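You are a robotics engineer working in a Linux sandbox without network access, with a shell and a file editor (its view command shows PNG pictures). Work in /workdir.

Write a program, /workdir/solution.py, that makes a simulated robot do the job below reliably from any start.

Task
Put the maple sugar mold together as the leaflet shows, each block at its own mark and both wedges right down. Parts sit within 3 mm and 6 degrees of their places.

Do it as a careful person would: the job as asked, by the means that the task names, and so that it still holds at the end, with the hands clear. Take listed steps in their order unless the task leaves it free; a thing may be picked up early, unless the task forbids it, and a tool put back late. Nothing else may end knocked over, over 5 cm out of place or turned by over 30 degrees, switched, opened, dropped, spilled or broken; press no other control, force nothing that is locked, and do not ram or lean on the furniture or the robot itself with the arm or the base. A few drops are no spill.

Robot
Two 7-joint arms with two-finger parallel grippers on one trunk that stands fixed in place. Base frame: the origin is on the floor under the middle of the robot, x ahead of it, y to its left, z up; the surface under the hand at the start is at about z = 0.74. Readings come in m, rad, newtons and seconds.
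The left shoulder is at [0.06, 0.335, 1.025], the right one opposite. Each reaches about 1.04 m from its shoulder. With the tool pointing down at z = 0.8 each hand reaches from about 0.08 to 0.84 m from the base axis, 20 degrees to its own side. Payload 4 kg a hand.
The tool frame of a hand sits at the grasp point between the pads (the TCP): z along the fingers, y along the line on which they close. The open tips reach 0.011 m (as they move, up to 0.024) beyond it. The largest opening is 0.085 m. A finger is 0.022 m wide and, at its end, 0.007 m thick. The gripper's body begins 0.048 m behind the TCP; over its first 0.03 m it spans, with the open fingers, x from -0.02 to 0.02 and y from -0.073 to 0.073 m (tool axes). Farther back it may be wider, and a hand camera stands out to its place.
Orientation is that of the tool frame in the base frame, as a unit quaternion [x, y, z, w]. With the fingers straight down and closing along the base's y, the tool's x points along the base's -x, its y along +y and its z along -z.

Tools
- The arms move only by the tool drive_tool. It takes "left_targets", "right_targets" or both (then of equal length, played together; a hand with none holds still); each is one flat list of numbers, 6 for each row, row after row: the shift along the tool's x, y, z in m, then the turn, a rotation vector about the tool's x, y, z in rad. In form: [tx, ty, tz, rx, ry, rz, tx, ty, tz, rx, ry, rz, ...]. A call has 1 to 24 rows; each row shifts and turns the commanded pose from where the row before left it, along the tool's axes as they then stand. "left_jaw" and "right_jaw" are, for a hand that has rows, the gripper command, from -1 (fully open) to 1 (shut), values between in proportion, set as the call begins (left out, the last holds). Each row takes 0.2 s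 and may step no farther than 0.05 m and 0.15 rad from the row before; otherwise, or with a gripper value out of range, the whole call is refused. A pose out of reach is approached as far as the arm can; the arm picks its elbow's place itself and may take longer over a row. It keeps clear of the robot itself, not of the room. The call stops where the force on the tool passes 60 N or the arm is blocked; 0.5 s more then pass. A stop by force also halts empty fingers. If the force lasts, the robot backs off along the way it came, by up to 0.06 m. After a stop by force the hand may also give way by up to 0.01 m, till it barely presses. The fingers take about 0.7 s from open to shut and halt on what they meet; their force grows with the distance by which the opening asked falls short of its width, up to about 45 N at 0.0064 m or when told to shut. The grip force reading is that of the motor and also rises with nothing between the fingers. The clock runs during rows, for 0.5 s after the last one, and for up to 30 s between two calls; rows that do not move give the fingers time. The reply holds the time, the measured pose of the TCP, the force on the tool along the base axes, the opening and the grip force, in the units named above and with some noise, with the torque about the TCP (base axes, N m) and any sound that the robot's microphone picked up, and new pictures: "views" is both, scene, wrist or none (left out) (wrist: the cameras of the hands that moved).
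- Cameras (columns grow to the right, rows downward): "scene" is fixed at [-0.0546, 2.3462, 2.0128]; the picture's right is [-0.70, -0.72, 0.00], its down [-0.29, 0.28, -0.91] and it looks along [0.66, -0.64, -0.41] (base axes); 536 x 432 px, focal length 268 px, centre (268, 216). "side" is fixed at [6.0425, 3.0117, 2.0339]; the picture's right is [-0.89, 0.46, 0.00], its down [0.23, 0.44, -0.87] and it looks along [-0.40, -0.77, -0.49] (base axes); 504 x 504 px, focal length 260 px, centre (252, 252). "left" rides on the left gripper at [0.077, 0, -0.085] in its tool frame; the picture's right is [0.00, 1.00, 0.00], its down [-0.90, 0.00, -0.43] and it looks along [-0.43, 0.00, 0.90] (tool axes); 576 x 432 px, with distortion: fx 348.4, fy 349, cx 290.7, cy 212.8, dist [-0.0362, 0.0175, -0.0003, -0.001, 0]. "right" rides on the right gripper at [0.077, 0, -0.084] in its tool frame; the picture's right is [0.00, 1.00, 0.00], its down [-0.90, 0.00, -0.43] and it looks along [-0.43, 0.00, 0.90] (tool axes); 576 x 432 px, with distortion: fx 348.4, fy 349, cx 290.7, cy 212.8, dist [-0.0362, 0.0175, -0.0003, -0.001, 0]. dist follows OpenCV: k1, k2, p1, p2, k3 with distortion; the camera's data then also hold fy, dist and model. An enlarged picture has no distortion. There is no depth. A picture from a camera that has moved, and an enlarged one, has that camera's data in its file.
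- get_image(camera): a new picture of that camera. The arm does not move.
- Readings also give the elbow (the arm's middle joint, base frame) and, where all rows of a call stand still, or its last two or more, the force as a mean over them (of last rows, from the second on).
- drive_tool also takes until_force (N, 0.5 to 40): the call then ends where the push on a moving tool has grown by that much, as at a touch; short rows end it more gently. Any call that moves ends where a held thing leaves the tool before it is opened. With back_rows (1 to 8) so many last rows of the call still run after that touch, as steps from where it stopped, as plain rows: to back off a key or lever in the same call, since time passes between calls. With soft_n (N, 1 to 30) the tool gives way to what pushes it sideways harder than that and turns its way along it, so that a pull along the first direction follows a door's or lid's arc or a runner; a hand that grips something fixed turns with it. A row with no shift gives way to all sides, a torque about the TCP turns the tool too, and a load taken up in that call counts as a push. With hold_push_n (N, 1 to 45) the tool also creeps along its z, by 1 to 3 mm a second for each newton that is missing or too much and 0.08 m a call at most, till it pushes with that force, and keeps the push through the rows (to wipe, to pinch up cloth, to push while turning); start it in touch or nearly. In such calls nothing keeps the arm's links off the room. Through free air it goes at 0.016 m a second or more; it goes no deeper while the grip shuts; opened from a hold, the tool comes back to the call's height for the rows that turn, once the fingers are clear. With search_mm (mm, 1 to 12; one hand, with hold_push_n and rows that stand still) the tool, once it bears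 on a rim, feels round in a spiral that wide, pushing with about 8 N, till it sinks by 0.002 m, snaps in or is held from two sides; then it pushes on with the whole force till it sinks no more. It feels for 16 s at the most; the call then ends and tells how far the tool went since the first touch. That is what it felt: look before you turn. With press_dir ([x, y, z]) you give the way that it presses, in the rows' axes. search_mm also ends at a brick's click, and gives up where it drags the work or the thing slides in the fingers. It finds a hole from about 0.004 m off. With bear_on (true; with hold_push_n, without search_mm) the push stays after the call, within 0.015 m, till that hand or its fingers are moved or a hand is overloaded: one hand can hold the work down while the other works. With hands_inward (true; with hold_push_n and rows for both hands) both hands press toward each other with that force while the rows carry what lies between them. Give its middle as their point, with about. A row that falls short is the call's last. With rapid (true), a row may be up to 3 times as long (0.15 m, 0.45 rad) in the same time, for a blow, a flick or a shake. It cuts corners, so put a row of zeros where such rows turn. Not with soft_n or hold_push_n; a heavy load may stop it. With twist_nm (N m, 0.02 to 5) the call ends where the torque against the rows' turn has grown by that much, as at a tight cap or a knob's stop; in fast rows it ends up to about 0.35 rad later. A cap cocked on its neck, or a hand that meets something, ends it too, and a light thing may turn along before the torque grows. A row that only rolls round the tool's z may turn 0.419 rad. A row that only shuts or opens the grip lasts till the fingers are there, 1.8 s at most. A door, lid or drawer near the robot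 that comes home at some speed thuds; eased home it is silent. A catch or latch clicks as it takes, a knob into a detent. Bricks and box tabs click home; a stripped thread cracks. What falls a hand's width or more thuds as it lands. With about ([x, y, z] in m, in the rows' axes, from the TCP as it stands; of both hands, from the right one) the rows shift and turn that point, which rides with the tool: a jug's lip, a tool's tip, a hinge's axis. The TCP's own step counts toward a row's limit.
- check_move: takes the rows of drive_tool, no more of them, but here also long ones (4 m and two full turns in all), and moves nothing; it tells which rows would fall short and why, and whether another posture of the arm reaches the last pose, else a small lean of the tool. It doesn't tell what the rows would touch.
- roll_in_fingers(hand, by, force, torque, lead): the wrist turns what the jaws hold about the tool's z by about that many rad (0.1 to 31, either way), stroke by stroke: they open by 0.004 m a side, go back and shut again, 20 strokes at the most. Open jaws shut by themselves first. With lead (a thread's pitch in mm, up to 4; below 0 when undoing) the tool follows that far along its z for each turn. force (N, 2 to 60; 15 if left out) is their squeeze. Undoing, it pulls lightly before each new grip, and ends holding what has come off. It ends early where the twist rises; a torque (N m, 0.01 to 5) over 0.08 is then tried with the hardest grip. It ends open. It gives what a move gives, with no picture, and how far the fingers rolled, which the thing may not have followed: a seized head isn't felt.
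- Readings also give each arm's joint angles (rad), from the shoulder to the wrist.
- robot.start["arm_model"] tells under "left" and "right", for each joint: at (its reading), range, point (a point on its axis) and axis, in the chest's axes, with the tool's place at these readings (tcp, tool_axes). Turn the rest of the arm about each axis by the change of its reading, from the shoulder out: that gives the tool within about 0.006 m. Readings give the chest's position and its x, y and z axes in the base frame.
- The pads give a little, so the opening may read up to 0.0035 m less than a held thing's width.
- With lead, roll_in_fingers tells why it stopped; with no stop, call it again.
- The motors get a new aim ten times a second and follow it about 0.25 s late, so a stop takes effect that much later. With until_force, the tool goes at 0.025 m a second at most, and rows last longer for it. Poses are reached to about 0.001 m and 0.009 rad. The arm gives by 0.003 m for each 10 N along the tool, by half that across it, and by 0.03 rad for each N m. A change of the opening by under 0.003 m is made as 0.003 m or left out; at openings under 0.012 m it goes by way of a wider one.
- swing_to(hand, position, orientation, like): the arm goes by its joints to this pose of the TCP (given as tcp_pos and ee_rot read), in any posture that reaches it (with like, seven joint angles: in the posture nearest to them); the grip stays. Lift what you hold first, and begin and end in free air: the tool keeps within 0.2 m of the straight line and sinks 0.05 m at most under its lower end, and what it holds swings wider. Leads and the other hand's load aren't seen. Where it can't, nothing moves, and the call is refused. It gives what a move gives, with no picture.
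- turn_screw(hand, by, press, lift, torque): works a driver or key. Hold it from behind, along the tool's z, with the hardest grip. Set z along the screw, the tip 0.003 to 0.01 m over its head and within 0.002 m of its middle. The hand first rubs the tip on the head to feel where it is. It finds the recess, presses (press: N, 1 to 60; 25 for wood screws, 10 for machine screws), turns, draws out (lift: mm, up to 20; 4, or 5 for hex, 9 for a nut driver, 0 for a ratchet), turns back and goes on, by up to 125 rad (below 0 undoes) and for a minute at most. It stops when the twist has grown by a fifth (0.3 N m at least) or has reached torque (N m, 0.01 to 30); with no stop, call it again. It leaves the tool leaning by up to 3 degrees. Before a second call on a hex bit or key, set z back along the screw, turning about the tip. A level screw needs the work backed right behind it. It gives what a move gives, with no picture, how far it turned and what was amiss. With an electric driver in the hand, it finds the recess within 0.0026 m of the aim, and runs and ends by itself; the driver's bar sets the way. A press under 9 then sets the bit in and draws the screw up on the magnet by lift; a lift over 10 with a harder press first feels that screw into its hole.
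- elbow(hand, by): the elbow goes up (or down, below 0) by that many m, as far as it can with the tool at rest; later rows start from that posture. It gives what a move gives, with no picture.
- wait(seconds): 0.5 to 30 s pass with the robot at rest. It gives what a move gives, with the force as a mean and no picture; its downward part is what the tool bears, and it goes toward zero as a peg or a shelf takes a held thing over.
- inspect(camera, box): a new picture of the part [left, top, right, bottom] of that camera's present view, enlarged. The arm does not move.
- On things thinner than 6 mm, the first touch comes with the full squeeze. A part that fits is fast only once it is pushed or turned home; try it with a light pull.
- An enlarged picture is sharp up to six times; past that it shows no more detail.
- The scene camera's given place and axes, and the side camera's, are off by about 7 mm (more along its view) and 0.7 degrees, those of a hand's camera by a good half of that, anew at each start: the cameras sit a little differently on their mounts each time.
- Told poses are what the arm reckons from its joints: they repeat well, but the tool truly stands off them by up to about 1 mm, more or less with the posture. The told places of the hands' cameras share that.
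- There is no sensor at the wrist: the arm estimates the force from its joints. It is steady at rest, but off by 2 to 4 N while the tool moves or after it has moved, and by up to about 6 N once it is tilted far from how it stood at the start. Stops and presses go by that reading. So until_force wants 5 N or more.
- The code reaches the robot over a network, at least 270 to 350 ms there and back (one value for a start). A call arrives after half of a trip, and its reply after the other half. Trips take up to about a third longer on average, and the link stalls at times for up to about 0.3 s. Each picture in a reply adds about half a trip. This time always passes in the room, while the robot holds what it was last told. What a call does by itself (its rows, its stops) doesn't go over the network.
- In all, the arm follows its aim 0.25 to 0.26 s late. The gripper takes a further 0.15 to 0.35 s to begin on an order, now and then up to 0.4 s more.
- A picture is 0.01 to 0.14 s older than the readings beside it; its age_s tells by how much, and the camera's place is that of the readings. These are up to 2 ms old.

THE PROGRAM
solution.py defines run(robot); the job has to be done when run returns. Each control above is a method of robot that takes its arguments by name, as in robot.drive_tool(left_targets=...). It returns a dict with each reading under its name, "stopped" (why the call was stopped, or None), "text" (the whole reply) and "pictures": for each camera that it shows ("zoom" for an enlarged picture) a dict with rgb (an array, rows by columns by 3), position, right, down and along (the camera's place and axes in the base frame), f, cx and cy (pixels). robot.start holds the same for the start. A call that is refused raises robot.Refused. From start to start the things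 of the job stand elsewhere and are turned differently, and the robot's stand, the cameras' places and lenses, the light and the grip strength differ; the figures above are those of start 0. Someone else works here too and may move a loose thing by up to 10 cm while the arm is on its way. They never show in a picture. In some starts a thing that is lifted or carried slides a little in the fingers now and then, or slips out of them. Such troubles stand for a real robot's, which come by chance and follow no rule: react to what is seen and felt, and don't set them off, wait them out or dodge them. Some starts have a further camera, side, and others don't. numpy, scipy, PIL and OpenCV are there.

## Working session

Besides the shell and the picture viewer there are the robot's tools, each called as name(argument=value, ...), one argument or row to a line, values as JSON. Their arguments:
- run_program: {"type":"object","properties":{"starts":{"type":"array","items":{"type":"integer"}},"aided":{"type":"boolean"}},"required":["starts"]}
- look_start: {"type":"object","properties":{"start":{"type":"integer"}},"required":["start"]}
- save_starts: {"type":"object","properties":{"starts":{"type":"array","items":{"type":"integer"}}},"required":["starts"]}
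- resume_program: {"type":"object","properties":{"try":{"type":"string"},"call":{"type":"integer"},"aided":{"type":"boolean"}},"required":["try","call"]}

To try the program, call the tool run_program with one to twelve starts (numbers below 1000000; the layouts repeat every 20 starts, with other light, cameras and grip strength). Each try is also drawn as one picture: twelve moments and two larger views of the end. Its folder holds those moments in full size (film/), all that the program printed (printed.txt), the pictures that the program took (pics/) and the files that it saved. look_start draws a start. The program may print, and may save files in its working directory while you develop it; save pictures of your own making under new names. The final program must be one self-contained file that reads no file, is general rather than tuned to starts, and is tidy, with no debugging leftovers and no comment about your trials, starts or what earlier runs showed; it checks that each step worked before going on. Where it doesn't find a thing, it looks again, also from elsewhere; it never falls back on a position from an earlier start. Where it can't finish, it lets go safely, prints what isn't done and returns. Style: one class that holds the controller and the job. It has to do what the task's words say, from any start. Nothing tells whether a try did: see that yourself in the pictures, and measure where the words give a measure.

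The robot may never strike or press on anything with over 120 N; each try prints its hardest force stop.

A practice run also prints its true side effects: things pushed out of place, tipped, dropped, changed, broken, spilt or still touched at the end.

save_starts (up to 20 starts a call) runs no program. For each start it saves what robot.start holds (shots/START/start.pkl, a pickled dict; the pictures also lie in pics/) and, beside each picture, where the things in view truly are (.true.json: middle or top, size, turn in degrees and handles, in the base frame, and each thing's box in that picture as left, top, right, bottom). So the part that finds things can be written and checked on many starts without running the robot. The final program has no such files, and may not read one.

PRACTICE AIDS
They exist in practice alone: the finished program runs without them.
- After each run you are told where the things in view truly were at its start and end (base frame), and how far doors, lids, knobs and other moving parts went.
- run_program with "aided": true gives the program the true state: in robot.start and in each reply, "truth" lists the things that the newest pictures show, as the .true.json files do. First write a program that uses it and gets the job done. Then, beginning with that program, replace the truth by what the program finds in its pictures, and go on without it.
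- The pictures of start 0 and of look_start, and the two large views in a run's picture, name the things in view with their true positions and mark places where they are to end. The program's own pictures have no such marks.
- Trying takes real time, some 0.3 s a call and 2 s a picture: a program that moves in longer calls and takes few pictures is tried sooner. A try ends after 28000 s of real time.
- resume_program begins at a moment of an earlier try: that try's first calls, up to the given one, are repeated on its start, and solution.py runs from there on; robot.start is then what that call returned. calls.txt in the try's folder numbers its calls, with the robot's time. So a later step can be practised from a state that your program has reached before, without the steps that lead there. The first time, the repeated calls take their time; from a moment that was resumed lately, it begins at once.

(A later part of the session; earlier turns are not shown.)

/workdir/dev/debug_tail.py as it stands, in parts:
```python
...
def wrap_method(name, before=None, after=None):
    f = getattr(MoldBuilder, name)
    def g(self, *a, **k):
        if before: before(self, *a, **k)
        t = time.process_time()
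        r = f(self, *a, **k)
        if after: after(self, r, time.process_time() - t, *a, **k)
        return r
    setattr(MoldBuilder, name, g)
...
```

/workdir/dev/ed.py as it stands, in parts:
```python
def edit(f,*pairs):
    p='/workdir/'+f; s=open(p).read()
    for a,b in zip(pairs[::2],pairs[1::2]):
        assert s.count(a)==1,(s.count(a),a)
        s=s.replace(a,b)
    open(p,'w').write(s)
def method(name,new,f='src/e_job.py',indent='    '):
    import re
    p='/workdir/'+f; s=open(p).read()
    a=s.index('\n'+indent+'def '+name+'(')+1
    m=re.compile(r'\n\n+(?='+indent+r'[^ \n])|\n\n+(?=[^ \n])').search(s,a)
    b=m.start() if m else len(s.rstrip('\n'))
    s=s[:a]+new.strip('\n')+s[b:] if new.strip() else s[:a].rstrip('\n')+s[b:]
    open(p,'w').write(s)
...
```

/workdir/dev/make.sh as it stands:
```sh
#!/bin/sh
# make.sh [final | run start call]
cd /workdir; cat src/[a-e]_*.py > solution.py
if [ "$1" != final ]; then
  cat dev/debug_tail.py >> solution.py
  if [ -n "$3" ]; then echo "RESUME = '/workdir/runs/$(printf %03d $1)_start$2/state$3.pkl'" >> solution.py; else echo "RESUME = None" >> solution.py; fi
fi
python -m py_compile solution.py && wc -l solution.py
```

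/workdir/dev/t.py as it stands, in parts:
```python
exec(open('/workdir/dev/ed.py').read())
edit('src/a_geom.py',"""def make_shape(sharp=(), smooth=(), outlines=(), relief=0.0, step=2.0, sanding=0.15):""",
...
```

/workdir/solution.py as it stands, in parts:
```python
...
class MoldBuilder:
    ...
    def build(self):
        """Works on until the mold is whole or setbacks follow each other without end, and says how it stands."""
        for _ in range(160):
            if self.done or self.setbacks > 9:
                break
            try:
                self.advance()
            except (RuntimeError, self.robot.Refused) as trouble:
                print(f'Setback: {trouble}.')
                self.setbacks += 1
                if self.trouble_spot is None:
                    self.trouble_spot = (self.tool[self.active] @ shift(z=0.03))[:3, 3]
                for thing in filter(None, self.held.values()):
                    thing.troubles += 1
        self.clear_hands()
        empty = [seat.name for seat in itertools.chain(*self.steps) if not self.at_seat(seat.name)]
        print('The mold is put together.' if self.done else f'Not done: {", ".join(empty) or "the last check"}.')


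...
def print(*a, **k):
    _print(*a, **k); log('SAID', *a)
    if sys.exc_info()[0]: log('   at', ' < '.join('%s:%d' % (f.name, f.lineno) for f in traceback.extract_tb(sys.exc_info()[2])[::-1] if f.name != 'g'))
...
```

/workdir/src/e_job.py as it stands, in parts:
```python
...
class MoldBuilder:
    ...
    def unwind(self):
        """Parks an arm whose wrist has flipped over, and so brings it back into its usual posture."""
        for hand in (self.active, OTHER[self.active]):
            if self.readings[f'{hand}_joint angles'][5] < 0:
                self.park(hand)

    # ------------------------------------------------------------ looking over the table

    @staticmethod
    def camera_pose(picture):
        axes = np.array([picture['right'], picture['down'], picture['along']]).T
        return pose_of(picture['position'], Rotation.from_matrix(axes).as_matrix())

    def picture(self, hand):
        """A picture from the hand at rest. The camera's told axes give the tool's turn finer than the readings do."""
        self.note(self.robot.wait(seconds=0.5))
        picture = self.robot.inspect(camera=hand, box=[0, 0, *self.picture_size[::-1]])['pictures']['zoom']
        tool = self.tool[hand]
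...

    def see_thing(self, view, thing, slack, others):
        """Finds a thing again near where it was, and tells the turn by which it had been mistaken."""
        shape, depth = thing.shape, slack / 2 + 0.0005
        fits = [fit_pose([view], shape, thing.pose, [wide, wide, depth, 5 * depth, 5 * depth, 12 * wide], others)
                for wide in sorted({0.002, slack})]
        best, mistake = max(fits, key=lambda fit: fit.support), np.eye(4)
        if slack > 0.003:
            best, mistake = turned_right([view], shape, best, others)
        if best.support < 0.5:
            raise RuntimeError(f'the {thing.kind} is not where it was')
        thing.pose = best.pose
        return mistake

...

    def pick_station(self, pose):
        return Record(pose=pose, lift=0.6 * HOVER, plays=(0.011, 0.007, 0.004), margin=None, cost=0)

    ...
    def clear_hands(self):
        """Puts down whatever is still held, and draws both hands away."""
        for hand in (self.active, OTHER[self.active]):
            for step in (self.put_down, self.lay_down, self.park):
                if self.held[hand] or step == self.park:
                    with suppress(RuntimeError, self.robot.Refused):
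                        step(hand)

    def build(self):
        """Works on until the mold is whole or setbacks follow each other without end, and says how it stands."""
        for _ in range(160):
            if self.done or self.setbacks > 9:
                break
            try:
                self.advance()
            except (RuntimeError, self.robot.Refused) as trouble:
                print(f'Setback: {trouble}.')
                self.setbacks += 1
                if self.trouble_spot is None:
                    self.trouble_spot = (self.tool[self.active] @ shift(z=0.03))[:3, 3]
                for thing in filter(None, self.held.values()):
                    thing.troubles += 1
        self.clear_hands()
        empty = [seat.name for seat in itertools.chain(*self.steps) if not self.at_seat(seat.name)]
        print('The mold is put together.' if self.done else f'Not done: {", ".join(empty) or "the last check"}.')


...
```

```bash
cd /workdir && python - <<'E'
exec(open('dev/ed.py').read())
edit('src/e_job.py',"            except (RuntimeError, self.robot.Refused) as trouble:","            except (RuntimeError, ValueError, self.robot.Refused) as trouble:",
"with suppress(RuntimeError, self.robot.Refused):","with suppress(RuntimeError, ValueError, self.robot.Refused):")
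E
dev/make.sh final; awk 'length>120{print FILENAME":"FNR": "length}' solution.py; python - <<'E'
import ast,re,collections
s=open('/workdir/solution.py').read(); t=ast.parse(s)
words=collections.Counter(re.findall(r'[A-Za-z_]\w*',s))
names=[n.name for n in ast.walk(t) if isinstance(n,(ast.FunctionDef,ast.ClassDef))]+[x.id for n in t.body if isinstance(n,ast.Assign) for g in n.targets for x in ast.walk(g) if isinstance(x,ast.Name)]+[(a.asname or a.name) for n in t.body if isinstance(n,(ast.Import,ast.ImportFrom)) for a in n.names]
print('unused',[n for n in names if words[n]<2]); print('classes',[n.name for n in ast.walk(t) if isinstance(n,ast.ClassDef)])
for f in ast.walk(t):
    if isinstance(f,ast.FunctionDef):
        st={x.id for x in ast.walk(f) if isinstance(x,ast.Name) and isinstance(x.ctx,ast.Store)}|{a.arg for a in f.args.args}; ld={x.id for x in ast.walk(f) if isinstance(x,ast.Name) and isinstance(x.ctx,ast.Load)}
        if st-ld-{'_'}: print(f.name,st-ld-{'_'})
E
grep -nE "open\(|pickle|truth|print\(|import |DROP|debug|TODO|start [0-9]" solution.py; sed -n 1,200p solution.py
```

```text
1864 solution.py
unused ['run', '__init__']
classes ['MoldBuilder']
see_thing {'self'}
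pick_station {'self'}
2:import heapq
3:import itertools
4:from contextlib import suppress
5:from functools import lru_cache
6:from types import SimpleNamespace as Record
8:import cv2
9:import numpy as np
10:from numpy.linalg import inv as inverse
11:from scipy.optimize import least_squares
12:from scipy.spatial import ConvexHull
13:from scipy.spatial.transform import Rotation
1852:                print(f'Setback: {trouble}.')
1860:        print('The mold is put together.' if self.done else f'Not done: {", ".join(empty) or "the last check"}.')
"""Puts the maple sugar mold together with two arms and their hand cameras."""
import heapq
import itertools
from contextlib import suppress
from functools import lru_cache
from types import SimpleNamespace as Record

import cv2
import numpy as np
from numpy.linalg import inv as inverse
from scipy.optimize import least_squares
from scipy.spatial import ConvexHull
from scipy.spatial.transform import Rotation

MM = 1e-3
DEG = np.pi / 180
UP = np.array([0.0, 0.0, 1.0])


# ---------------------------------------------------------------- poses (4 x 4 matrices)

def pose_of(position=(0, 0, 0), rotation=np.eye(3)):
    pose = np.eye(4)
    pose[:3, :3], pose[:3, 3] = rotation, position
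    return pose


def shift(x=0.0, y=0.0, z=0.0):
    return pose_of((x, y, z))


def turn(axis, angle):
    """Rotation about the x, y or z axis."""
    return pose_of(rotation=cv2.Rodrigues(angle * np.eye(3)['xyz'.index(axis)])[0])


def apply(pose, points):
    return np.asarray(points) @ pose[:3, :3].T + pose[:3, 3]


def nudged(pose, twist):
    """The pose shifted and turned about its own origin by a twist given in the outer frame."""
    twist = np.asarray(twist, float)
    return pose_of(pose[:3, 3] + twist[:3], cv2.Rodrigues(twist[3:])[0] @ pose[:3, :3])


def twist_between(start, end):
    """The twist with which nudged() takes start to end."""
    rotation = Rotation.from_matrix(end[:3, :3] @ start[:3, :3].T)
    return np.r_[end[:3, 3] - start[:3, 3], rotation.as_rotvec()]


def apart(one, other):
    """Distance and angle between two poses."""
    twist = twist_between(one, other)
    return np.linalg.norm(twist[:3]), np.linalg.norm(twist[3:])


def raised(pose, height, direction=UP):
    return shift(*(height * direction)) @ pose


def levelled(pose):
    return pose_of(pose[:3, 3]) @ turn('z', np.arctan2(pose[1, 0], pose[0, 0]))


def wrapped(angle):
    return (angle + np.pi) % (2 * np.pi) - np.pi


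def unit(vectors):
    return vectors / np.maximum(np.linalg.norm(vectors, axis=-1, keepdims=True), 1e-12)


# ---------------------------------------------------------------- shapes (unions of convex solids)

def box(xs, ys, zs):
    return np.array(list(itertools.product(xs, ys, zs)), float)


def span(middle, width):
    return middle - width / 2, middle + width / 2


def bevelled(xs, ys, zs, bevel):
    limits = np.array([xs, ys, zs], float)
    inner = limits + [bevel, -bevel]
    return np.vstack([box(*np.where(np.arange(3)[:, None] == axis, limits, inner)) for axis in range(3)])


def rectangle(xs, ys, z):
    return box(xs, ys, [z])[[0, 1, 3, 2]]


def ring(x, y, z, radius, count=16):
    angles = np.arange(count) * 2 * np.pi / count
    return np.c_[x + radius * np.cos(angles), y + radius * np.sin(angles), np.full(count, z)]


def faces_of(solids):
    """Face planes (normal, offset) of convex solids, repeated to one length."""
    faces = [np.unique(ConvexHull(solid).equations.round(9), axis=0) for solid in solids]
    count = max(map(len, faces))
    return np.array([np.resize(planes, (count, 4)) for planes in faces])


def clearance(faces, points):
    """Roughly how far each point lies outside the solids; negative inside."""
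    heights = points @ faces[..., :3].reshape(-1, 3).T + faces[..., 3].ravel()
    return heights.reshape(len(points), *faces.shape[:2]).max(2).min(1)


def hidden(faces, eye, points):
    """Whether the solids cut the line of sight from the eye to each point."""
    height = faces[..., :3] @ eye + faces[..., 3]
    slope = ((points - eye) @ faces[..., :3].reshape(-1, 3).T).reshape(len(points), *height.shape)
    cut = -height / np.where(np.abs(slope) < 1e-12, 1e-12, slope)
    enter = np.where(slope < 0, cut, 0).max(2)
    leave = np.where(slope >= 0, cut, 1).min(2)
    return (enter < np.minimum(leave, 1)).any(1)


def creases_of(solid, step):
    """Rows of point, direction and the two face normals, sampled along the edges of a convex solid."""
    hull = ConvexHull(solid)
    for face, neighbours in enumerate(hull.neighbors):
        for other in neighbours[neighbours > face]:
            normals = hull.equations[[face, other], :3]
            if normals[0] @ normals[1] < 0.999:
                start, end = solid[np.intersect1d(hull.simplices[face], hull.simplices[other])]
                yield from ((point, unit(end - start), *normals) for point in points_along(start, end, step))


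def points_along(start, end, step):
    count = max(1, round(np.linalg.norm(end - start) / step))
    return start + (np.arange(count)[:, None] + 0.5) / count * (end - start)


def make_shape(kind, sharp=(), smooth=(), outlines=(), relief=0.0, step=2.0, sanding=0.15):
    """A shape from millimetre data, with sample points along its creases and flat outlines.

    The creases of the smooth solids show only where they lie on the silhouette. With a relief, the outlines
    (clockwise) stand that high, and show at their foot on the near side.
    """
    solids = [solid * MM for solid in (*sharp, *smooth)]
    faces = faces_of(solids)
    creases = [np.array(list(creases_of(solid, step * MM))) for solid in solids]
    for rows in creases[:len(sharp)]:
        rows[:, 2:] = 0
    creases = np.vstack(creases)
    points, directions = creases[:, 0], creases[:, 1]
    across = unit(np.cross(directions, np.eye(3)[np.abs(directions).argmin(1)]))
    angles = (np.arange(32) + 0.5)[:, None, None] * np.pi / 16
    spokes = np.cos(angles) * across + np.sin(angles) * np.cross(directions, across)
    free = np.array([clearance(faces, points + 0.2 * MM * spoke) > 0 for spoke in spokes])
    outward, opening = unit((spokes * free[..., None]).sum(0)), free.sum(0)
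    probes = points + 0.1 * MM * outward
    creases[opening > 20, 0] -= sanding * MM * outward[opening > 20]
    rows = list(np.concatenate([creases, probes[:, None]], 1)[(opening > 0) & (opening != 16)])
    for outline in outlines:
        for start, end in zip(outline * MM, np.roll(outline, -1, 0) * MM):
            way = unit(end - start)
            for top, normal in ((relief, UP), (0, -UP)) if relief else ((0, 0 * UP),):
                rows += [(point, way, normal, np.cross(UP, way), point + 0.3 * MM * UP)
                         for point in points_along(start, end, step * MM) + top * MM * UP]
    rows, corners = np.array(rows), np.vstack(solids)
    frame = np.vstack([corners, [solid.mean(0) for solid in solids], rows[::max(1, int(4 / step)), 0]])
    return Record(kind=kind, solids=solids, faces=faces, points=rows[:, 0], directions=rows[:, 1], normals=rows[:, 2:4],
                  probes=rows[:, 4], corners=corners[ConvexHull(corners).vertices], frame=frame,
                  low=corners.min(0), high=corners.max(0), middle=(corners.min(0) + corners.max(0)) / 2)


def joined(kind, bodies):
    """One rigid shape made of several bodies (pairs of shape and pose)."""
    count = max(shape.faces.shape[1] for shape, _ in bodies)
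    faces = np.vstack([shape.faces.take(range(count), 1, mode='wrap') @ inverse(pose) for shape, pose in bodies])
    places = {name: np.vstack([apply(pose, getattr(shape, name)) for shape, pose in bodies])
              for name in ('points', 'probes', 'frame', 'corners')}
    ways = {name: np.vstack([getattr(shape, name) @ pose[:3, :3].T for shape, pose in bodies])
            for name in ('directions', 'normals')}
    low, high = places['frame'].min(0), places['frame'].max(0)
    return Record(kind=kind, faces=faces, low=low, high=high, middle=(low + high) / 2, **places, **ways)


def room_around(shape, pose, others, enough=0.03):
    """The least gap between a body and the others; negative where they overlap."""
    least = enough
    for other, at in others:
        relative = inverse(at) @ pose
        corners = apply(relative, shape.corners)
        if (corners.min(0) > other.high + least).any() or (corners.max(0) < other.low - least).any():
            continue
        for points, solid in ((apply(relative, shape.frame), other), (apply(inverse(relative), other.frame), shape)):
            margin = max(least, 0)
            points = points[((points > solid.low - margin) & (points < solid.high + margin)).all(1)]
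            if len(points):
                least = min(least, clearance(solid.faces, points).min())
    return least
```

```bash
cd /workdir && python - <<'E'
s=open('src/e_job.py').read()
s=s.replace("    def see_thing(self, view,","    @staticmethod\n    def see_thing(view,").replace("    def pick_station(self, pose):","    @staticmethod\n    def pick_station(pose):")
open('src/e_job.py','w').write(s)
d=open('dev/debug_tail.py').read()
d=d.replace("    f = getattr(MoldBuilder, name)\n","    f = getattr(MoldBuilder, name)\n    if isinstance(vars(MoldBuilder)[name], staticmethod): f = lambda self, *a, f=f: f(*a)\n") if 'staticmethod' not in d else d
open('dev/debug_tail.py','w').write(d)
E
grep -n -B1 -A1 'staticmethod' src/e_job.py | cut -c1-100; dev/make.sh final; rm -rf src_v8; cp -r src src_v8; md5sum solution.py; tail -4 solution.py
```

```text
297-
298:    @staticmethod
299-    def camera_pose(picture):
--
435-
436:    @staticmethod
437-    def see_thing(view, thing, slack, others):
--
492-
493:    @staticmethod
494-    def pick_station(pose):
1866 solution.py
a3991c7f656978968d39b287fa364010  solution.py


def run(robot):
    MoldBuilder(robot).build()
```

run_program(
  starts=[200,201,202,203,204,205,206,207,208,209],
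)

```text
start 200: the program ran to its end; ended at 1019 s after 599 calls; force stops 0; side effects: none; picture: runs/032_start200/film.png
truly, at the start (base frame, m): mold base middle [0.504, -0.006, 0.771], turned -180.0 degrees; tree block middle [0.413, -0.384, 0.749], turned 95.0 degrees; heart block middle [0.522, -0.175, 0.756], turned -85.0 degrees; star block middle [0.525, -0.304, 0.76], turned 45.0 degrees; divider middle [0.61, -0.245, 0.783], turned -90.0 degrees; divider middle [0.61, -0.305, 0.783], turned -90.0 degrees; divider middle [0.61, -0.365, 0.783], turned -90.0 degrees; mold side middle [0.508, 0.32, 0.773], turned -90.0 degrees; yoke middle [0.62, 0.391, 0.773], turned 0.0 degrees; mold side middle [0.56, 0.32, 0.773], turned 90.0 degrees; yoke middle [0.62, 0.247, 0.773], turned 0.0 degrees; wedge middle [0.683, 0.284, 0.781], turned -90.0 degrees; mold frame board middle [0.598, 0.32, 0.76], turned -90.0 degrees; mold print board middle [0.565, -0.305, 0.752], turned -90.0 degrees; sugar mold leaflet middle [0.847, 0.077, 0.873], turned -92.0 degrees
truly, at the end (base frame, m): mold base middle [0.499, -0.004, 0.771], turned 179.0 degrees; tree block middle [0.557, -0.008, 0.767], turned 179.0 degrees; heart block middle [0.499, -0.006, 0.767], turned 179.0 degrees; star block middle [0.441, -0.006, 0.767], turned 179.0 degrees; divider middle [0.47, -0.007, 0.788], turned 179.0 degrees; divider middle [0.528, -0.007, 0.788], turned 179.0 degrees; divider middle [0.412, -0.006, 0.788], turned 179.0 degrees; mold side middle [0.498, -0.044, 0.78], turned -1.0 degrees; yoke middle [0.386, -0.001, 0.793], turned 179.0 degrees; wedge middle [0.387, 0.046, 0.804], turned 179.0 degrees; mold side middle [0.5, 0.03, 0.78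], turned 179.0 degrees; yoke middle [0.612, -0.005, 0.793], turned 178.0 degrees; wedge middle [0.614, 0.042, 0.804], turned 178.0 degrees; mold print board middle [0.565, -0.305, 0.752], turned -90.0 degrees; mold frame board middle [0.598, 0.32, 0.76], turned -90.0 degrees; battery charger middle [0.46, 0.78, 0.89], turned 90.0 degrees
Setback: the divider slipped out of the right hand.
The mold is put together.

start 201: the program ran to its end; ended at 950 s after 566 calls; force stops 0; side effects: none; picture: runs/032_start201/film.png
truly, at the start (base frame, m): mold base middle [0.618, -0.004, 0.771], turned -84.0 degrees; tree block middle [0.438, -0.325, 0.749], turned 3.0 degrees; heart block middle [0.454, -0.191, 0.757], turned -135.0 degrees; star block middle [0.507, -0.305, 0.76], turned -90.0 degrees; divider middle [0.61, -0.245, 0.783], turned -90.0 degrees; divider middle [0.61, -0.305, 0.783], turned -90.0 degrees; divider middle [0.61, -0.365, 0.783], turned -90.0 degrees; mold side middle [0.506, 0.318, 0.773], turned -89.0 degrees; yoke middle [0.617, 0.391, 0.773], turned 1.0 degrees; wedge middle [0.681, 0.355, 0.781], turned -89.0 degrees; mold side middle [0.558, 0.319, 0.773], turned 91.0 degrees; yoke middle [0.619, 0.247, 0.773], turned 1.0 degrees; wedge middle [0.681, 0.285, 0.781], turned -89.0 degrees; mold print board middle [0.565, -0.305, 0.752], turned -90.0 degrees; mold frame board middle [0.596, 0.319, 0.76], turned -89.0 degrees; sugar mold leaflet middle [0.833, -0.091, 0.873], turned -88.0 degrees
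truly, at the end (base frame, m): mold base middle [0.567, 0.01, 0.771], turned -89.0 degrees; tree block middle [0.57, 0.068, 0.767], turned -89.0 degrees; heart block middle [0.571, 0.01, 0.767], turned -89.0 degrees; star block middle [0.571, -0.048, 0.767], turned -89.0 degrees; divider middle [0.57, -0.077, 0.788], turned -89.0 degrees; divider middle [0.57, 0.039, 0.788], turned -90.0 degrees; divider middle [0.57, -0.019, 0.788], turned -90.0 degrees; mold side middle [0.533, 0.009, 0.78], turned -90.0 degrees; yoke middle [0.565, 0.122, 0.793], turned -89.0 degrees; wedge middle [0.519, 0.122, 0.804], turned -89.0 degrees; mold side middle [0.607, 0.01, 0.78], turned 90.0 degrees; yoke middle [0.567, -0.103, 0.793], turned -90.0 degrees; wedge middle [0.521, -0.103, 0.804], turned -89.0 degrees; mold frame board middle [0.596, 0.319, 0.76], turned -89.0 degrees; mold print board middle [0.56, -0.247, 0.752], turned -89.0 degrees; battery charger middle [0.46, 0.78, 0.89], turned 90.0 degrees
Setback: the jaws did not close on the divider as they should.
The mold is put together.

start 202: the program ran to its end; ended at 1559 s after 949 calls; force stops 0; side effects: none; picture: runs/032_start202/film.png
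truly, at the start (base frame, m): mold base middle [0.583, -0.117, 0.771], turned 179.0 degrees; tree block middle [0.476, -0.469, 0.76], turned 178.0 degrees; heart block middle [0.516, -0.282, 0.757], turned 90.0 degrees; star block middle [0.507, -0.405, 0.76], turned -90.0 degrees; divider middle [0.61, -0.345, 0.783], turned -90.0 degrees; divider middle [0.61, -0.405, 0.783], turned -90.0 degrees; divider middle [0.61, -0.465, 0.783], turned -90.0 degrees; mold side middle [0.485, 0.2, 0.773], turned -90.0 degrees; yoke middle [0.62, 0.337, 0.768], turned -43.0 degrees; wedge middle [0.66, 0.235, 0.781], turned -90.0 degrees; mold side middle [0.537, 0.2, 0.773], turned 90.0 degrees; yoke middle [0.692, 0.076, 0.751], turned -132.0 degrees; wedge middle [0.66, 0.165, 0.781], turned -90.0 degrees; mold print board middle [0.565, -0.405, 0.752], turned -90.0 degrees; mold frame board middle [0.575, 0.2, 0.76], turned -90.0 degrees
truly, at the end (base frame, m): mold base middle [0.484, -0.06, 0.771], turned 180.0 degrees; tree block middle [0.542, -0.063, 0.767], turned 179.0 degrees; heart block middle [0.46, -0.247, 0.749], turned 46.0 degrees; star block middle [0.355, 0.117, 0.749], turned 55.0 degrees; divider middle [0.61, -0.345, 0.783], turned -90.0 degrees; divider middle [0.61, -0.405, 0.783], turned -90.0 degrees; divider middle [0.61, -0.465, 0.783], turned -90.0 degrees; mold side middle [0.485, 0.2, 0.773], turned -90.0 degrees; yoke middle [0.62, 0.337, 0.768], turned -43.0 degrees; wedge middle [0.66, 0.235, 0.781], turned -90.0 degrees; mold side middle [0.537, 0.2, 0.773], turned 90.0 degrees; yoke middle [0.692, 0.076, 0.751], turned -132.0 degrees; wedge middle [0.66, 0.165, 0.781], turned -90.0 degrees; mold print board middle [0.565, -0.405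, 0.752], turned -90.0 degrees; mold frame board middle [0.575, 0.2, 0.76], turned -90.0 degrees; sugar mold leaflet middle [0.845, -0.104, 0.873], turned -89.0 degrees
truly, parts that move: battery charger power button slides from 0 (shut) to 3 (open) mm: -0 at the start, -0 to -0 on the way, -0 at the end
Setback: the fingers met something on the way to the heart.
Setback: the left hand was held up on its way.
Setback: the left hand was held up on its way.
Setback: the left hand was held up on its way.
Setback: the left hand was held up on its way.
Setback: there is no clear way for the left hand.
Setback: there is no clear way for the left hand.
Setback: there is no clear way for the left hand.
Setback: there is no clear way for the left hand.
Setback: there is no clear way for the left hand.
Not done: heart block, star block, marked-edge side, plain-edge side, divider after the tree, divider after the heart, divider after the star, tree-end yoke, star-end yoke, tree-end wedge, star-end wedge.

start 203: the program ran to its end; ended at 1026 s after 608 calls; force stops 0; side effects: none; picture: runs/032_start203/film.png
truly, at the start (base frame, m): mold base middle [0.565, -0.118, 0.771], turned -19.0 degrees; tree block middle [0.47, -0.457, 0.749], turned -126.0 degrees; heart block middle [0.572, -0.318, 0.76], turned -166.0 degrees; star block middle [0.557, -0.405, 0.76], turned -90.0 degrees; divider middle [0.66, -0.345, 0.783], turned -90.0 degrees; divider middle [0.66, -0.405, 0.783], turned -90.0 degrees; divider middle [0.66, -0.465, 0.783], turned -90.0 degrees; mold side middle [0.552, 0.207, 0.773], turned -88.0 degrees; yoke middle [0.647, 0.313, 0.768], turned -174.0 degrees; wedge middle [0.725, 0.249, 0.781], turned -88.0 degrees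; mold side middle [0.604, 0.209, 0.773], turned 92.0 degrees; yoke middle [0.666, 0.139, 0.773], turned 2.0 degrees; wedge middle [0.728, 0.179, 0.781], turned -88.0 degrees; mold print board middle [0.615, -0.405, 0.752], turned -90.0 degrees; mold frame board middle [0.642, 0.211, 0.76], turned -88.0 degrees; sugar mold leaflet middle [0.855, -0.182, 0.873], turned -89.0 degrees
truly, at the end (base frame, m): mold base middle [0.449, -0.04, 0.771], turned -20.0 degrees; tree block middle [0.395, -0.017, 0.767], turned -20.0 degrees; heart block middle [0.45, -0.037, 0.767], turned -20.0 degrees; star block middle [0.504, -0.057, 0.767], turned -20.0 degrees; divider middle [0.532, -0.067, 0.788], turned -20.0 degrees; divider middle [0.422, -0.027, 0.788], turned -20.0 degrees; divider middle [0.478, -0.047, 0.788], turned -20.0 degrees; mold side middle [0.462, -0.003, 0.78], turned 160.0 degrees; yoke middle [0.555, -0.08, 0.793], turned -19.0 degrees; wedge middle [0.327, -0.047, 0.804], turned 161.0 degrees; mold side middle [0.438, -0.072, 0.78], turned -20.0 degrees; yoke middle [0.342, -0.003, 0.793], turned -19.0 degrees; wedge middle [0.539, -0.123, 0.804], turned 161.0 degrees; battery charger middle [0.51, 0.68, 0.89], turned 90.0 degrees; mold print board middle [0.615, -0.405, 0.752], turned -90.0 degrees; lamp battery middle [0.68, 0.62, 0.881], turned -86.0 degrees
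Setback: the yoke slipped out of the left hand.
Setback: the yoke slipped out of the left hand.
The mold is put together.

start 204: the program ran to its end; ended at 892 s after 543 calls; force stops 0; side effects: none; picture: runs/032_start204/film.png
truly, at the start (base frame, m): mold base middle [0.734, 0.082, 0.771], turned 89.0 degrees; tree block middle [0.523, -0.265, 0.749], turned 60.0 degrees; heart block middle [0.566, -0.115, 0.76], turned 157.0 degrees; star block middle [0.607, -0.205, 0.76], turned -90.0 degrees; divider middle [0.71, -0.145, 0.783], turned -90.0 degrees; divider middle [0.71, -0.205, 0.783], turned -90.0 degrees; divider middle [0.71, -0.265, 0.783], turned -90.0 degrees; mold side middle [0.582, 0.403, 0.773], turned -90.0 degrees; yoke middle [0.753, 0.544, 0.768], turned 34.0 degrees; mold side middle [0.634, 0.402, 0.773], turned 90.0 degrees; yoke middle [0.731, 0.278, 0.773], turned 108.0 degrees; wedge middle [0.757, 0.366, 0.781], turned -90.0 degrees; mold print board middle [0.665, -0.205, 0.752], turned -90.0 degrees; mold frame board middle [0.672, 0.402, 0.76], turned -90.0 degrees
truly, at the end (base frame, m): mold base middle [0.484, 0.093, 0.771], turned 97.0 degrees; tree block middle [0.488, 0.035, 0.767], turned 97.0 degrees; heart block middle [0.481, 0.092, 0.767], turned 97.0 degrees; star block middle [0.474, 0.15, 0.767], turned 97.0 degrees; divider middle [0.471, 0.179, 0.788], turned -83.0 degrees; divider middle [0.478, 0.121, 0.788], turned -82.0 degrees; divider middle [0.485, 0.064, 0.788], turned -83.0 degrees; mold side middle [0.518, 0.098, 0.78], turned 97.0 degrees; yoke middle [0.472, 0.205, 0.793], turned 98.0 degrees; wedge middle [0.518, 0.211, 0.804], turned -82.0 degrees; mold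 side middle [0.445, 0.088, 0.78], turned -83.0 degrees; yoke middle [0.498, -0.019, 0.793], turned 98.0 degrees; wedge middle [0.544, -0.013, 0.804], turned -82.0 degrees; mold frame board middle [0.672, 0.402, 0.76], turned -90.0 degrees
The mold is put together.

start 205: the program ran to its end; ended at 976 s after 588 calls; force stops 0; side effects: none; picture: runs/032_start205/film.png
truly, at the start (base frame, m): mold base middle [0.571, -0.022, 0.771], turned -120.0 degrees; tree block middle [0.477, -0.336, 0.749], turned -53.0 degrees; heart block middle [0.557, -0.231, 0.76], turned -90.0 degrees; star block middle [0.557, -0.305, 0.76], turned -90.0 degrees; divider middle [0.66, -0.245, 0.783], turned -90.0 degrees; divider middle [0.66, -0.305, 0.783], turned -90.0 degrees; divider middle [0.66, -0.365, 0.783], turned -90.0 degrees; mold side middle [0.541, 0.339, 0.773], turned -100.0 degrees; yoke middle [0.739, 0.446, 0.768], turned -34.0 degrees; wedge middle [0.72, 0.344, 0.781], turned -100.0 degrees; mold side middle [0.61, 0.433, 0.773], turned 71.0 degrees; yoke middle [0.639, 0.249, 0.773], turned -10.0 degrees; wedge middle [0.708, 0.275, 0.781], turned -100.0 degrees; mold print board middle [0.615, -0.305, 0.752], turned -90.0 degrees; mold frame board middle [0.63, 0.324, 0.76], turned -100.0 degrees; sugar mold leaflet middle [0.885, -0.054, 0.873], turned -88.0 degrees
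truly, at the end (base frame, m): mold base middle [0.572, -0.023, 0.771], turned -121.0 degrees; tree block middle [0.605, 0.026, 0.767], turned -121.0 degrees; heart block middle [0.575, -0.024, 0.767], turned -121.0 degrees; star block middle [0.545, -0.074, 0.767], turned -121.0 degrees; divider middle [0.56, -0.048, 0.788], turned 59.0 degrees; divider middle [0.591, 0.001, 0.788], turned -121.0 degrees; divider middle [0.531, -0.099, 0.788], turned 59.0 degrees; mold side middle [0.607, -0.043, 0.78], turned 59.0 degrees; yoke middle [0.514, -0.119, 0.793], turned -121.0 degrees; wedge middle [0.59, 0.1, 0.804], turned -121.0 degrees; mold side middle [0.543, -0.005, 0.78], turned -121.0 degrees; yoke middle [0.63, 0.075, 0.793], turned -121.0 degrees; wedge middle [0.474, -0.095, 0.804], turned -121.0 degrees; mold print board middle [0.615, -0.305, 0.752], turned -90.0 degrees; mold frame board middle [0.629, 0.324, 0.76], turned -100.0 degrees; battery charger middle [0.51, 0.78, 0.89], turned 90.0 degrees
Setback: the wedge slipped out of the left hand.
The mold is put together.

start 206: the program ran to its end; ended at 904 s after 537 calls; force stops 0; side effects: none; picture: runs/032_start206/film.png
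truly, at the start (base frame, m): mold base middle [0.57, -0.019, 0.771], turned 17.0 degrees; tree block middle [0.465, -0.33, 0.749], turned 5.0 degrees; heart block middle [0.521, -0.218, 0.76], turned 20.0 degrees; star block middle [0.557, -0.305, 0.76], turned -90.0 degrees; divider middle [0.66, -0.245, 0.783], turned -90.0 degrees; divider middle [0.66, -0.305, 0.783], turned -90.0 degrees; divider middle [0.66, -0.365, 0.783], turned -90.0 degrees; mold side middle [0.56, 0.311, 0.773], turned -93.0 degrees; yoke middle [0.676, 0.377, 0.773], turned -3.0 degrees; mold side middle [0.637, 0.306, 0.773], turned -94.0 degrees; yoke middle [0.669, 0.233, 0.773], turned -3.0 degrees; wedge middle [0.734, 0.267, 0.781], turned -93.0 degrees; mold print board middle [0.615, -0.305, 0.752], turned -90.0 degrees; mold frame board middle [0.65, 0.306, 0.76], turned -93.0 degrees; sugar mold leaflet middle [0.89, -0.006, 0.873], turned -89.0 degrees
truly, at the end (base frame, m): mold base middle [0.518, 0.003, 0.771], turned 22.0 degrees; tree block middle [0.463, -0.015, 0.767], turned 21.0 degrees; heart block middle [0.517, 0.006, 0.767], turned 21.0 degrees; star block middle [0.571, 0.027, 0.767], turned 22.0 degrees; divider middle [0.544, 0.017, 0.788], turned 21.0 degrees; divider middle [0.489, -0.004, 0.788], turned 21.0 degrees; divider middle [0.598, 0.037, 0.788], turned 21.0 degrees; mold side middle [0.53, -0.029, 0.78], turned 21.0 degrees; yoke middle [0.623, 0.043, 0.793], turned 21.0 degrees; wedge middle [0.64, 0.001, 0.804], turned -159.0 degrees; mold side middle [0.503, 0.04, 0.78], turned -158.0 degrees; yoke middle [0.413, -0.04, 0.793], turned 21.0 degrees; wedge middle [0.43, -0.082, 0.804], turned -159.0 degrees; mold print board middle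 [0.615, -0.305, 0.752], turned -90.0 degrees; battery charger middle [0.51, 0.78, 0.89], turned 90.0 degrees; mold frame board middle [0.65, 0.306, 0.76], turned -93.0 degrees
The mold is put together.

start 207: the program ran to its end; ended at 897 s after 541 calls; force stops 0; side effects: none; picture: runs/032_start207/film.png
truly, at the start (base frame, m): mold base middle [0.566, -0.009, 0.771], turned -19.0 degrees; tree block middle [0.426, -0.399, 0.749], turned -59.0 degrees; heart block middle [0.485, -0.225, 0.759], turned 155.0 degrees; star block middle [0.488, -0.305, 0.759], turned -9.0 degrees; divider middle [0.638, -0.236, 0.783], turned -89.0 degrees; divider middle [0.639, -0.296, 0.783], turned -89.0 degrees; divider middle [0.64, -0.356, 0.783], turned -89.0 degrees; mold side middle [0.497, 0.299, 0.773], turned -90.0 degrees; yoke middle [0.69, 0.429, 0.762], turned 27.0 degrees; wedge middle [0.672, 0.336, 0.781], turned -90.0 degrees; mold side middle [0.549, 0.3, 0.773], turned 90.0 degrees; yoke middle [0.609, 0.228, 0.773], turned 0.0 degrees; wedge middle [0.672, 0.266, 0.781], turned -90.0 degrees; mold frame board middle [0.587, 0.3, 0.76], turned -90.0 degrees; mold print board middle [0.594, -0.296, 0.752], turned -89.0 degrees; sugar mold leaflet middle [0.853, -0.111, 0.873], turned -90.0 degrees
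truly, at the end (base frame, m): mold base middle [0.505, 0.021, 0.771], turned -14.0 degrees; tree block middle [0.45, 0.038, 0.767], turned -14.0 degrees; heart block middle [0.506, 0.024, 0.767], turned -14.0 degrees; star block middle [0.562, 0.01, 0.767], turned -14.0 degrees; divider middle [0.591, 0.003, 0.788], turned -14.0 degrees; divider middle [0.477, 0.031, 0.788], turned -14.0 degrees; divider middle [0.534, 0.017, 0.788], turned -14.0 degrees; mold side middle [0.497, -0.013, 0.78], turned -14.0 degrees; yoke middle [0.615, -0.007, 0.793], turned -14.0 degrees; wedge middle [0.385, 0.001, 0.804], turned -14.0 degrees; mold side middle [0.515, 0.06, 0.78], turned 166.0 degrees; yoke middle [0.396, 0.047, 0.793], turned -14.0 degrees; wedge middle [0.604, -0.053, 0.804], turned 166.0 degrees; mold frame board middle [0.587, 0.3, 0.76], turned -90.0 degrees; mold print board middle [0.594, -0.296, 0.752], turned -89.0 degrees; battery charger middle [0.46, 0.78, 0.89], turned 90.0 degrees
The mold is put together.

start 208: the program ran to its end; ended at 980 s after 560 calls; force stops 0; side effects: none; picture: runs/032_start208/film.png
truly, at the start (base frame, m): mold base middle [0.573, 0.054, 0.771], turned -174.0 degrees; tree block middle [0.553, -0.329, 0.76], turned -96.0 degrees; heart block middle [0.568, -0.132, 0.758], turned -106.0 degrees; star block middle [0.547, -0.246, 0.76], turned -90.0 degrees; divider middle [0.678, -0.199, 0.783], turned -92.0 degrees; divider middle [0.676, -0.259, 0.783], turned -92.0 degrees; divider middle [0.674, -0.319, 0.783], turned -92.0 degrees; mold side middle [0.533, 0.379, 0.773], turned -91.0 degrees; yoke middle [0.735, 0.474, 0.768], turned 117.0 degrees; wedge middle [0.709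, 0.409, 0.781], turned -91.0 degrees; mold side middle [0.585, 0.377, 0.773], turned 89.0 degrees; yoke middle [0.676, 0.224, 0.768], turned -43.0 degrees; wedge middle [0.707, 0.339, 0.781], turned -91.0 degrees; mold frame board middle [0.623, 0.376, 0.76], turned -91.0 degrees; mold print board middle [0.631, -0.258, 0.752], turned -92.0 degrees
truly, at the end (base frame, m): mold base middle [0.532, 0.042, 0.771], turned -172.0 degrees; tree block middle [0.59, 0.047, 0.767], turned -173.0 degrees; heart block middle [0.533, 0.039, 0.767], turned -172.0 degrees; star block middle [0.475, 0.031, 0.767], turned -172.0 degrees; divider middle [0.447, 0.029, 0.788], turned 8.0 degrees; divider middle [0.504, 0.035, 0.788], turned -172.0 degrees; divider middle [0.562, 0.043, 0.788], turned -172.0 degrees; mold side middle [0.527, 0.076, 0.78], turned -172.0 degrees; yoke middle [0.42, 0.029, 0.793], turned -172.0 degrees; wedge middle [0.637, 0.104, 0.804], turned 8.0 degrees; mold side middle [0.538, 0.003, 0.78], turned 8.0 degrees; yoke middle [0.644, 0.059, 0.793], turned -171.0 degrees; wedge middle [0.414, 0.074, 0.804], turned -172.0 degrees; mold frame board middle [0.623, 0.376, 0.76], turned -91.0 degrees; mold print board middle [0.631, -0.258, 0.752], turned -92.0 degrees; battery charger middle [0.51, 0.83, 0.89], turned 90.0 degrees
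Setback: the wedge is not where it was.
The mold is put together.

start 209: the program ran to its end; ended at 890 s after 553 calls; force stops 0; side effects: none; picture: runs/032_start209/film.png
truly, at the start (base frame, m): mold base middle [0.669, -0.018, 0.771], turned 163.0 degrees; tree block middle [0.525, -0.383, 0.749], turned 110.0 degrees; heart block middle [0.553, -0.202, 0.757], turned 96.0 degrees; star block middle [0.574, -0.273, 0.76], turned -114.0 degrees; divider middle [0.714, -0.237, 0.783], turned -85.0 degrees; divider middle [0.718, -0.296, 0.783], turned -85.0 degrees; divider middle [0.723, -0.356, 0.783], turned -85.0 degrees; mold side middle [0.58, 0.309, 0.773], turned -92.0 degrees; yoke middle [0.743, 0.432, 0.768], turned 150.0 degrees; wedge middle [0.757, 0.337, 0.781], turned -92.0 degrees; mold side middle [0.632, 0.307, 0.773], turned 88.0 degrees; yoke middle [0.75, 0.151, 0.768], turned -124.0 degrees; wedge middle [0.754, 0.267, 0.781], turned -92.0 degrees; mold print board middle [0.674, -0.3, 0.752], turned -85.0 degrees; mold frame board middle [0.67, 0.305, 0.76], turned -92.0 degrees
truly, at the end (base frame, m): mold base middle [0.529, 0.042, 0.771], turned 165.0 degrees; tree block middle [0.584, 0.024, 0.767], turned 165.0 degrees; heart block middle [0.528, 0.039, 0.767], turned 165.0 degrees; star block middle [0.472, 0.055, 0.767], turned 165.0 degrees; divider middle [0.501, 0.047, 0.788], turned -15.0 degrees; divider middle [0.557, 0.032, 0.788], turned -15.0 degrees; divider middle [0.445, 0.063, 0.788], turned -16.0 degrees; mold side middle [0.538, 0.075, 0.78], turned 165.0 degrees; yoke middle [0.639, 0.013, 0.793], turned 165.0 degrees; wedge middle [0.433, 0.118, 0.804], turned 165.0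 degrees; mold side middle [0.519, 0.004, 0.78], turned -15.0 degrees; yoke middle [0.421, 0.073, 0.793], turned 164.0 degrees; wedge middle [0.652, 0.058, 0.804], turned -16.0 degrees; mold print board middle [0.674, -0.3, 0.752], turned -85.0 degrees; battery charger middle [0.56, 0.78, 0.89], turned 90.0 degrees; mold frame board middle [0.671, 0.305, 0.76], turned -92.0 degrees
The mold is put together.
```

View /workdir/runs/032_start202/film.png

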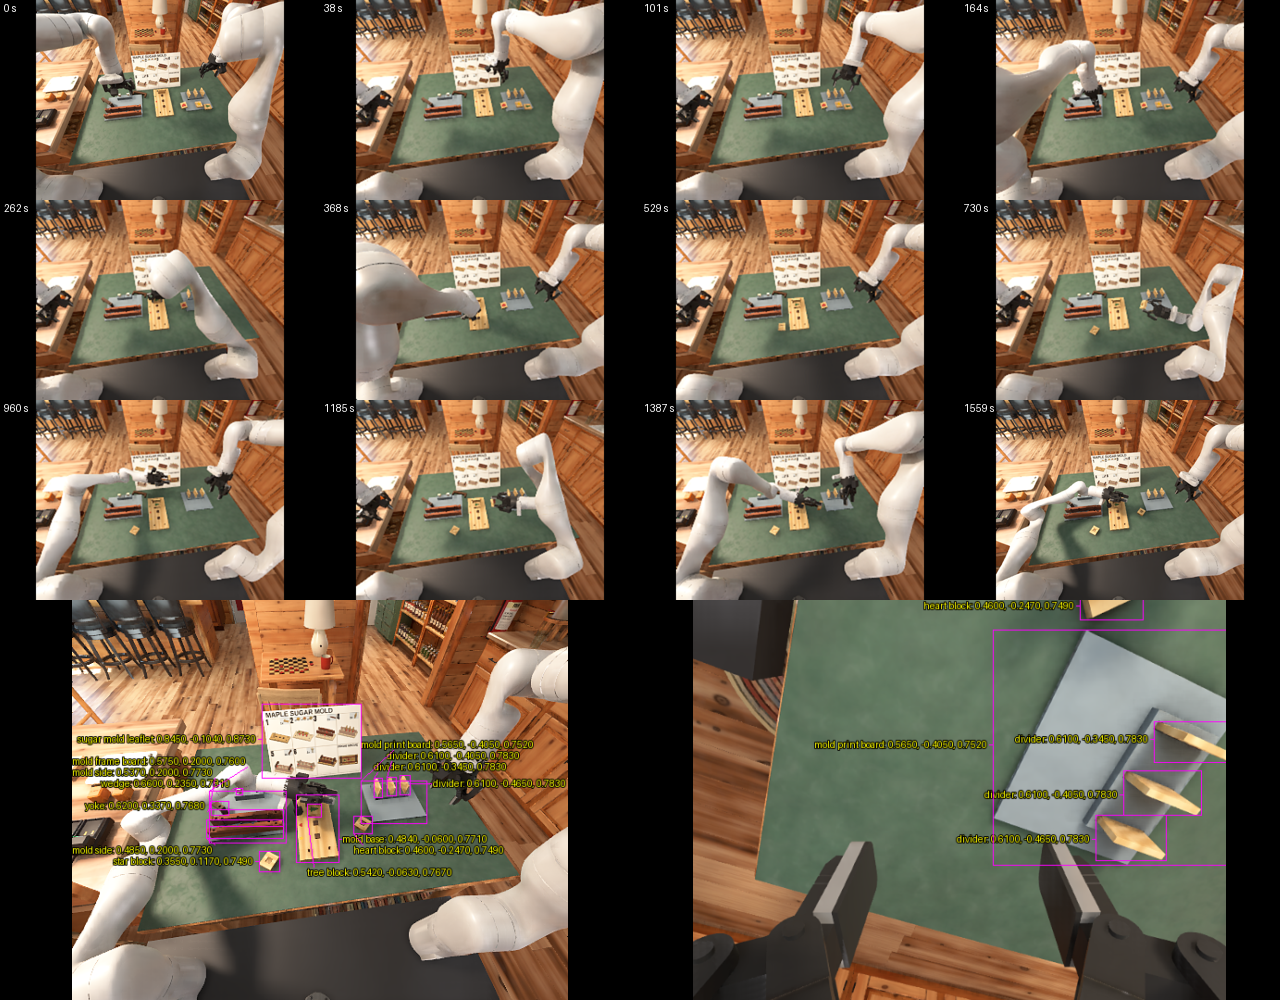

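```bash
cd /workdir && ls runs/032_start202 && wc -l runs/032_start202/calls.txt && sed -n '95,112p' runs/032_start202/calls.txt | cut -c1-260; grep -n -i -E 'block|stop|short' runs/032_start202/calls.txt | cut -c1-200 | head -20
```

```text
calls.txt
film
film.png
pics
printed.txt
solution.py
949 runs/032_start202/calls.txt
95 166.2 s check_move
96 171.8 s drive_tool
97 172.8 s drive_tool
98 174.1 s wait
99 174.4 s inspect
100 174.8 s check_move
101 178.2 s drive_tool
102 179.5 s wait
103 179.8 s inspect
104 210.3 s check_move
105 212.7 s drive_tool
106 213.0 s check_move
107 213.3 s check_move
108 213.6 s check_move
109 217.6 s drive_tool
110 218.9 s wait
111 219.2 s inspect
112 221.2 s drive_tool
```

```bash
cd /workdir && dev/make.sh && sed -i 's/for _ in range(160):/for _ in range(16):/' solution.py && grep -c 'range(16):' solution.py
```

```text
1993 solution.py
1
```

run_program(
  starts=[202],
)

```text
start 202: the program ran to its end; ended at 429 s after 259 calls; force stops 0; side effects: none; picture: runs/033_start202/film.png
truly, at the start (base frame, m): mold base middle [0.583, -0.117, 0.771], turned 179.0 degrees; tree block middle [0.476, -0.469, 0.76], turned 178.0 degrees; heart block middle [0.516, -0.282, 0.757], turned 90.0 degrees; star block middle [0.507, -0.405, 0.76], turned -90.0 degrees; divider middle [0.61, -0.345, 0.783], turned -90.0 degrees; divider middle [0.61, -0.405, 0.783], turned -90.0 degrees; divider middle [0.61, -0.465, 0.783], turned -90.0 degrees; mold side middle [0.485, 0.2, 0.773], turned -90.0 degrees; yoke middle [0.62, 0.337, 0.768], turned -43.0 degrees; wedge middle [0.66, 0.235, 0.781], turned -90.0 degrees; mold side middle [0.537, 0.2, 0.773], turned 90.0 degrees; yoke middle [0.692, 0.076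, 0.751], turned -132.0 degrees; wedge middle [0.66, 0.165, 0.781], turned -90.0 degrees; mold print board middle [0.565, -0.405, 0.752], turned -90.0 degrees; mold frame board middle [0.575, 0.2, 0.76], turned -90.0 degrees
truly, at the end (base frame, m): mold base middle [0.485, -0.061, 0.771], turned 179.0 degrees; tree block middle [0.543, -0.064, 0.767], turned 179.0 degrees; heart block middle [0.485, -0.064, 0.767], turned 179.0 degrees; star block middle [0.427, -0.063, 0.767], turned 179.0 degrees; divider middle [0.61, -0.345, 0.783], turned -90.0 degrees; divider middle [0.61, -0.405, 0.783], turned -90.0 degrees; divider middle [0.61, -0.465, 0.783], turned -90.0 degrees; mold side middle [0.485, 0.2, 0.773], turned -90.0 degrees; yoke middle [0.62, 0.337, 0.768], turned -43.0 degrees; wedge middle [0.66, 0.235, 0.781], turned -90.0 degrees; mold side middle [0.537, 0.2, 0.773], turned 90.0 degrees; yoke middle [0.692, 0.076, 0.751], turned -132.0 degrees; wedge middle [0.66, 0.165, 0.781], turned -90.0 degrees; battery charger middle [0.46, 0.68, 0.89], turned 90.0 degrees; mold print board middle [0.565, -0.405, 0.752], turned -90.0 degrees; lamp battery middle [0.63, 0.62, 0.881], turned -86.0 degrees
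Setback: the star is not where it was.
Setback: the tree slipped out of the right hand.
Setback: the tree slipped out of the right hand.
Not done: marked-edge side, plain-edge side, divider after the tree, divider after the heart, divider after the star, tree-end yoke, star-end yoke, tree-end wedge, star-end wedge.
seated 3 t 428.5 cpu 59 rail 0.31 edge 0.51
```

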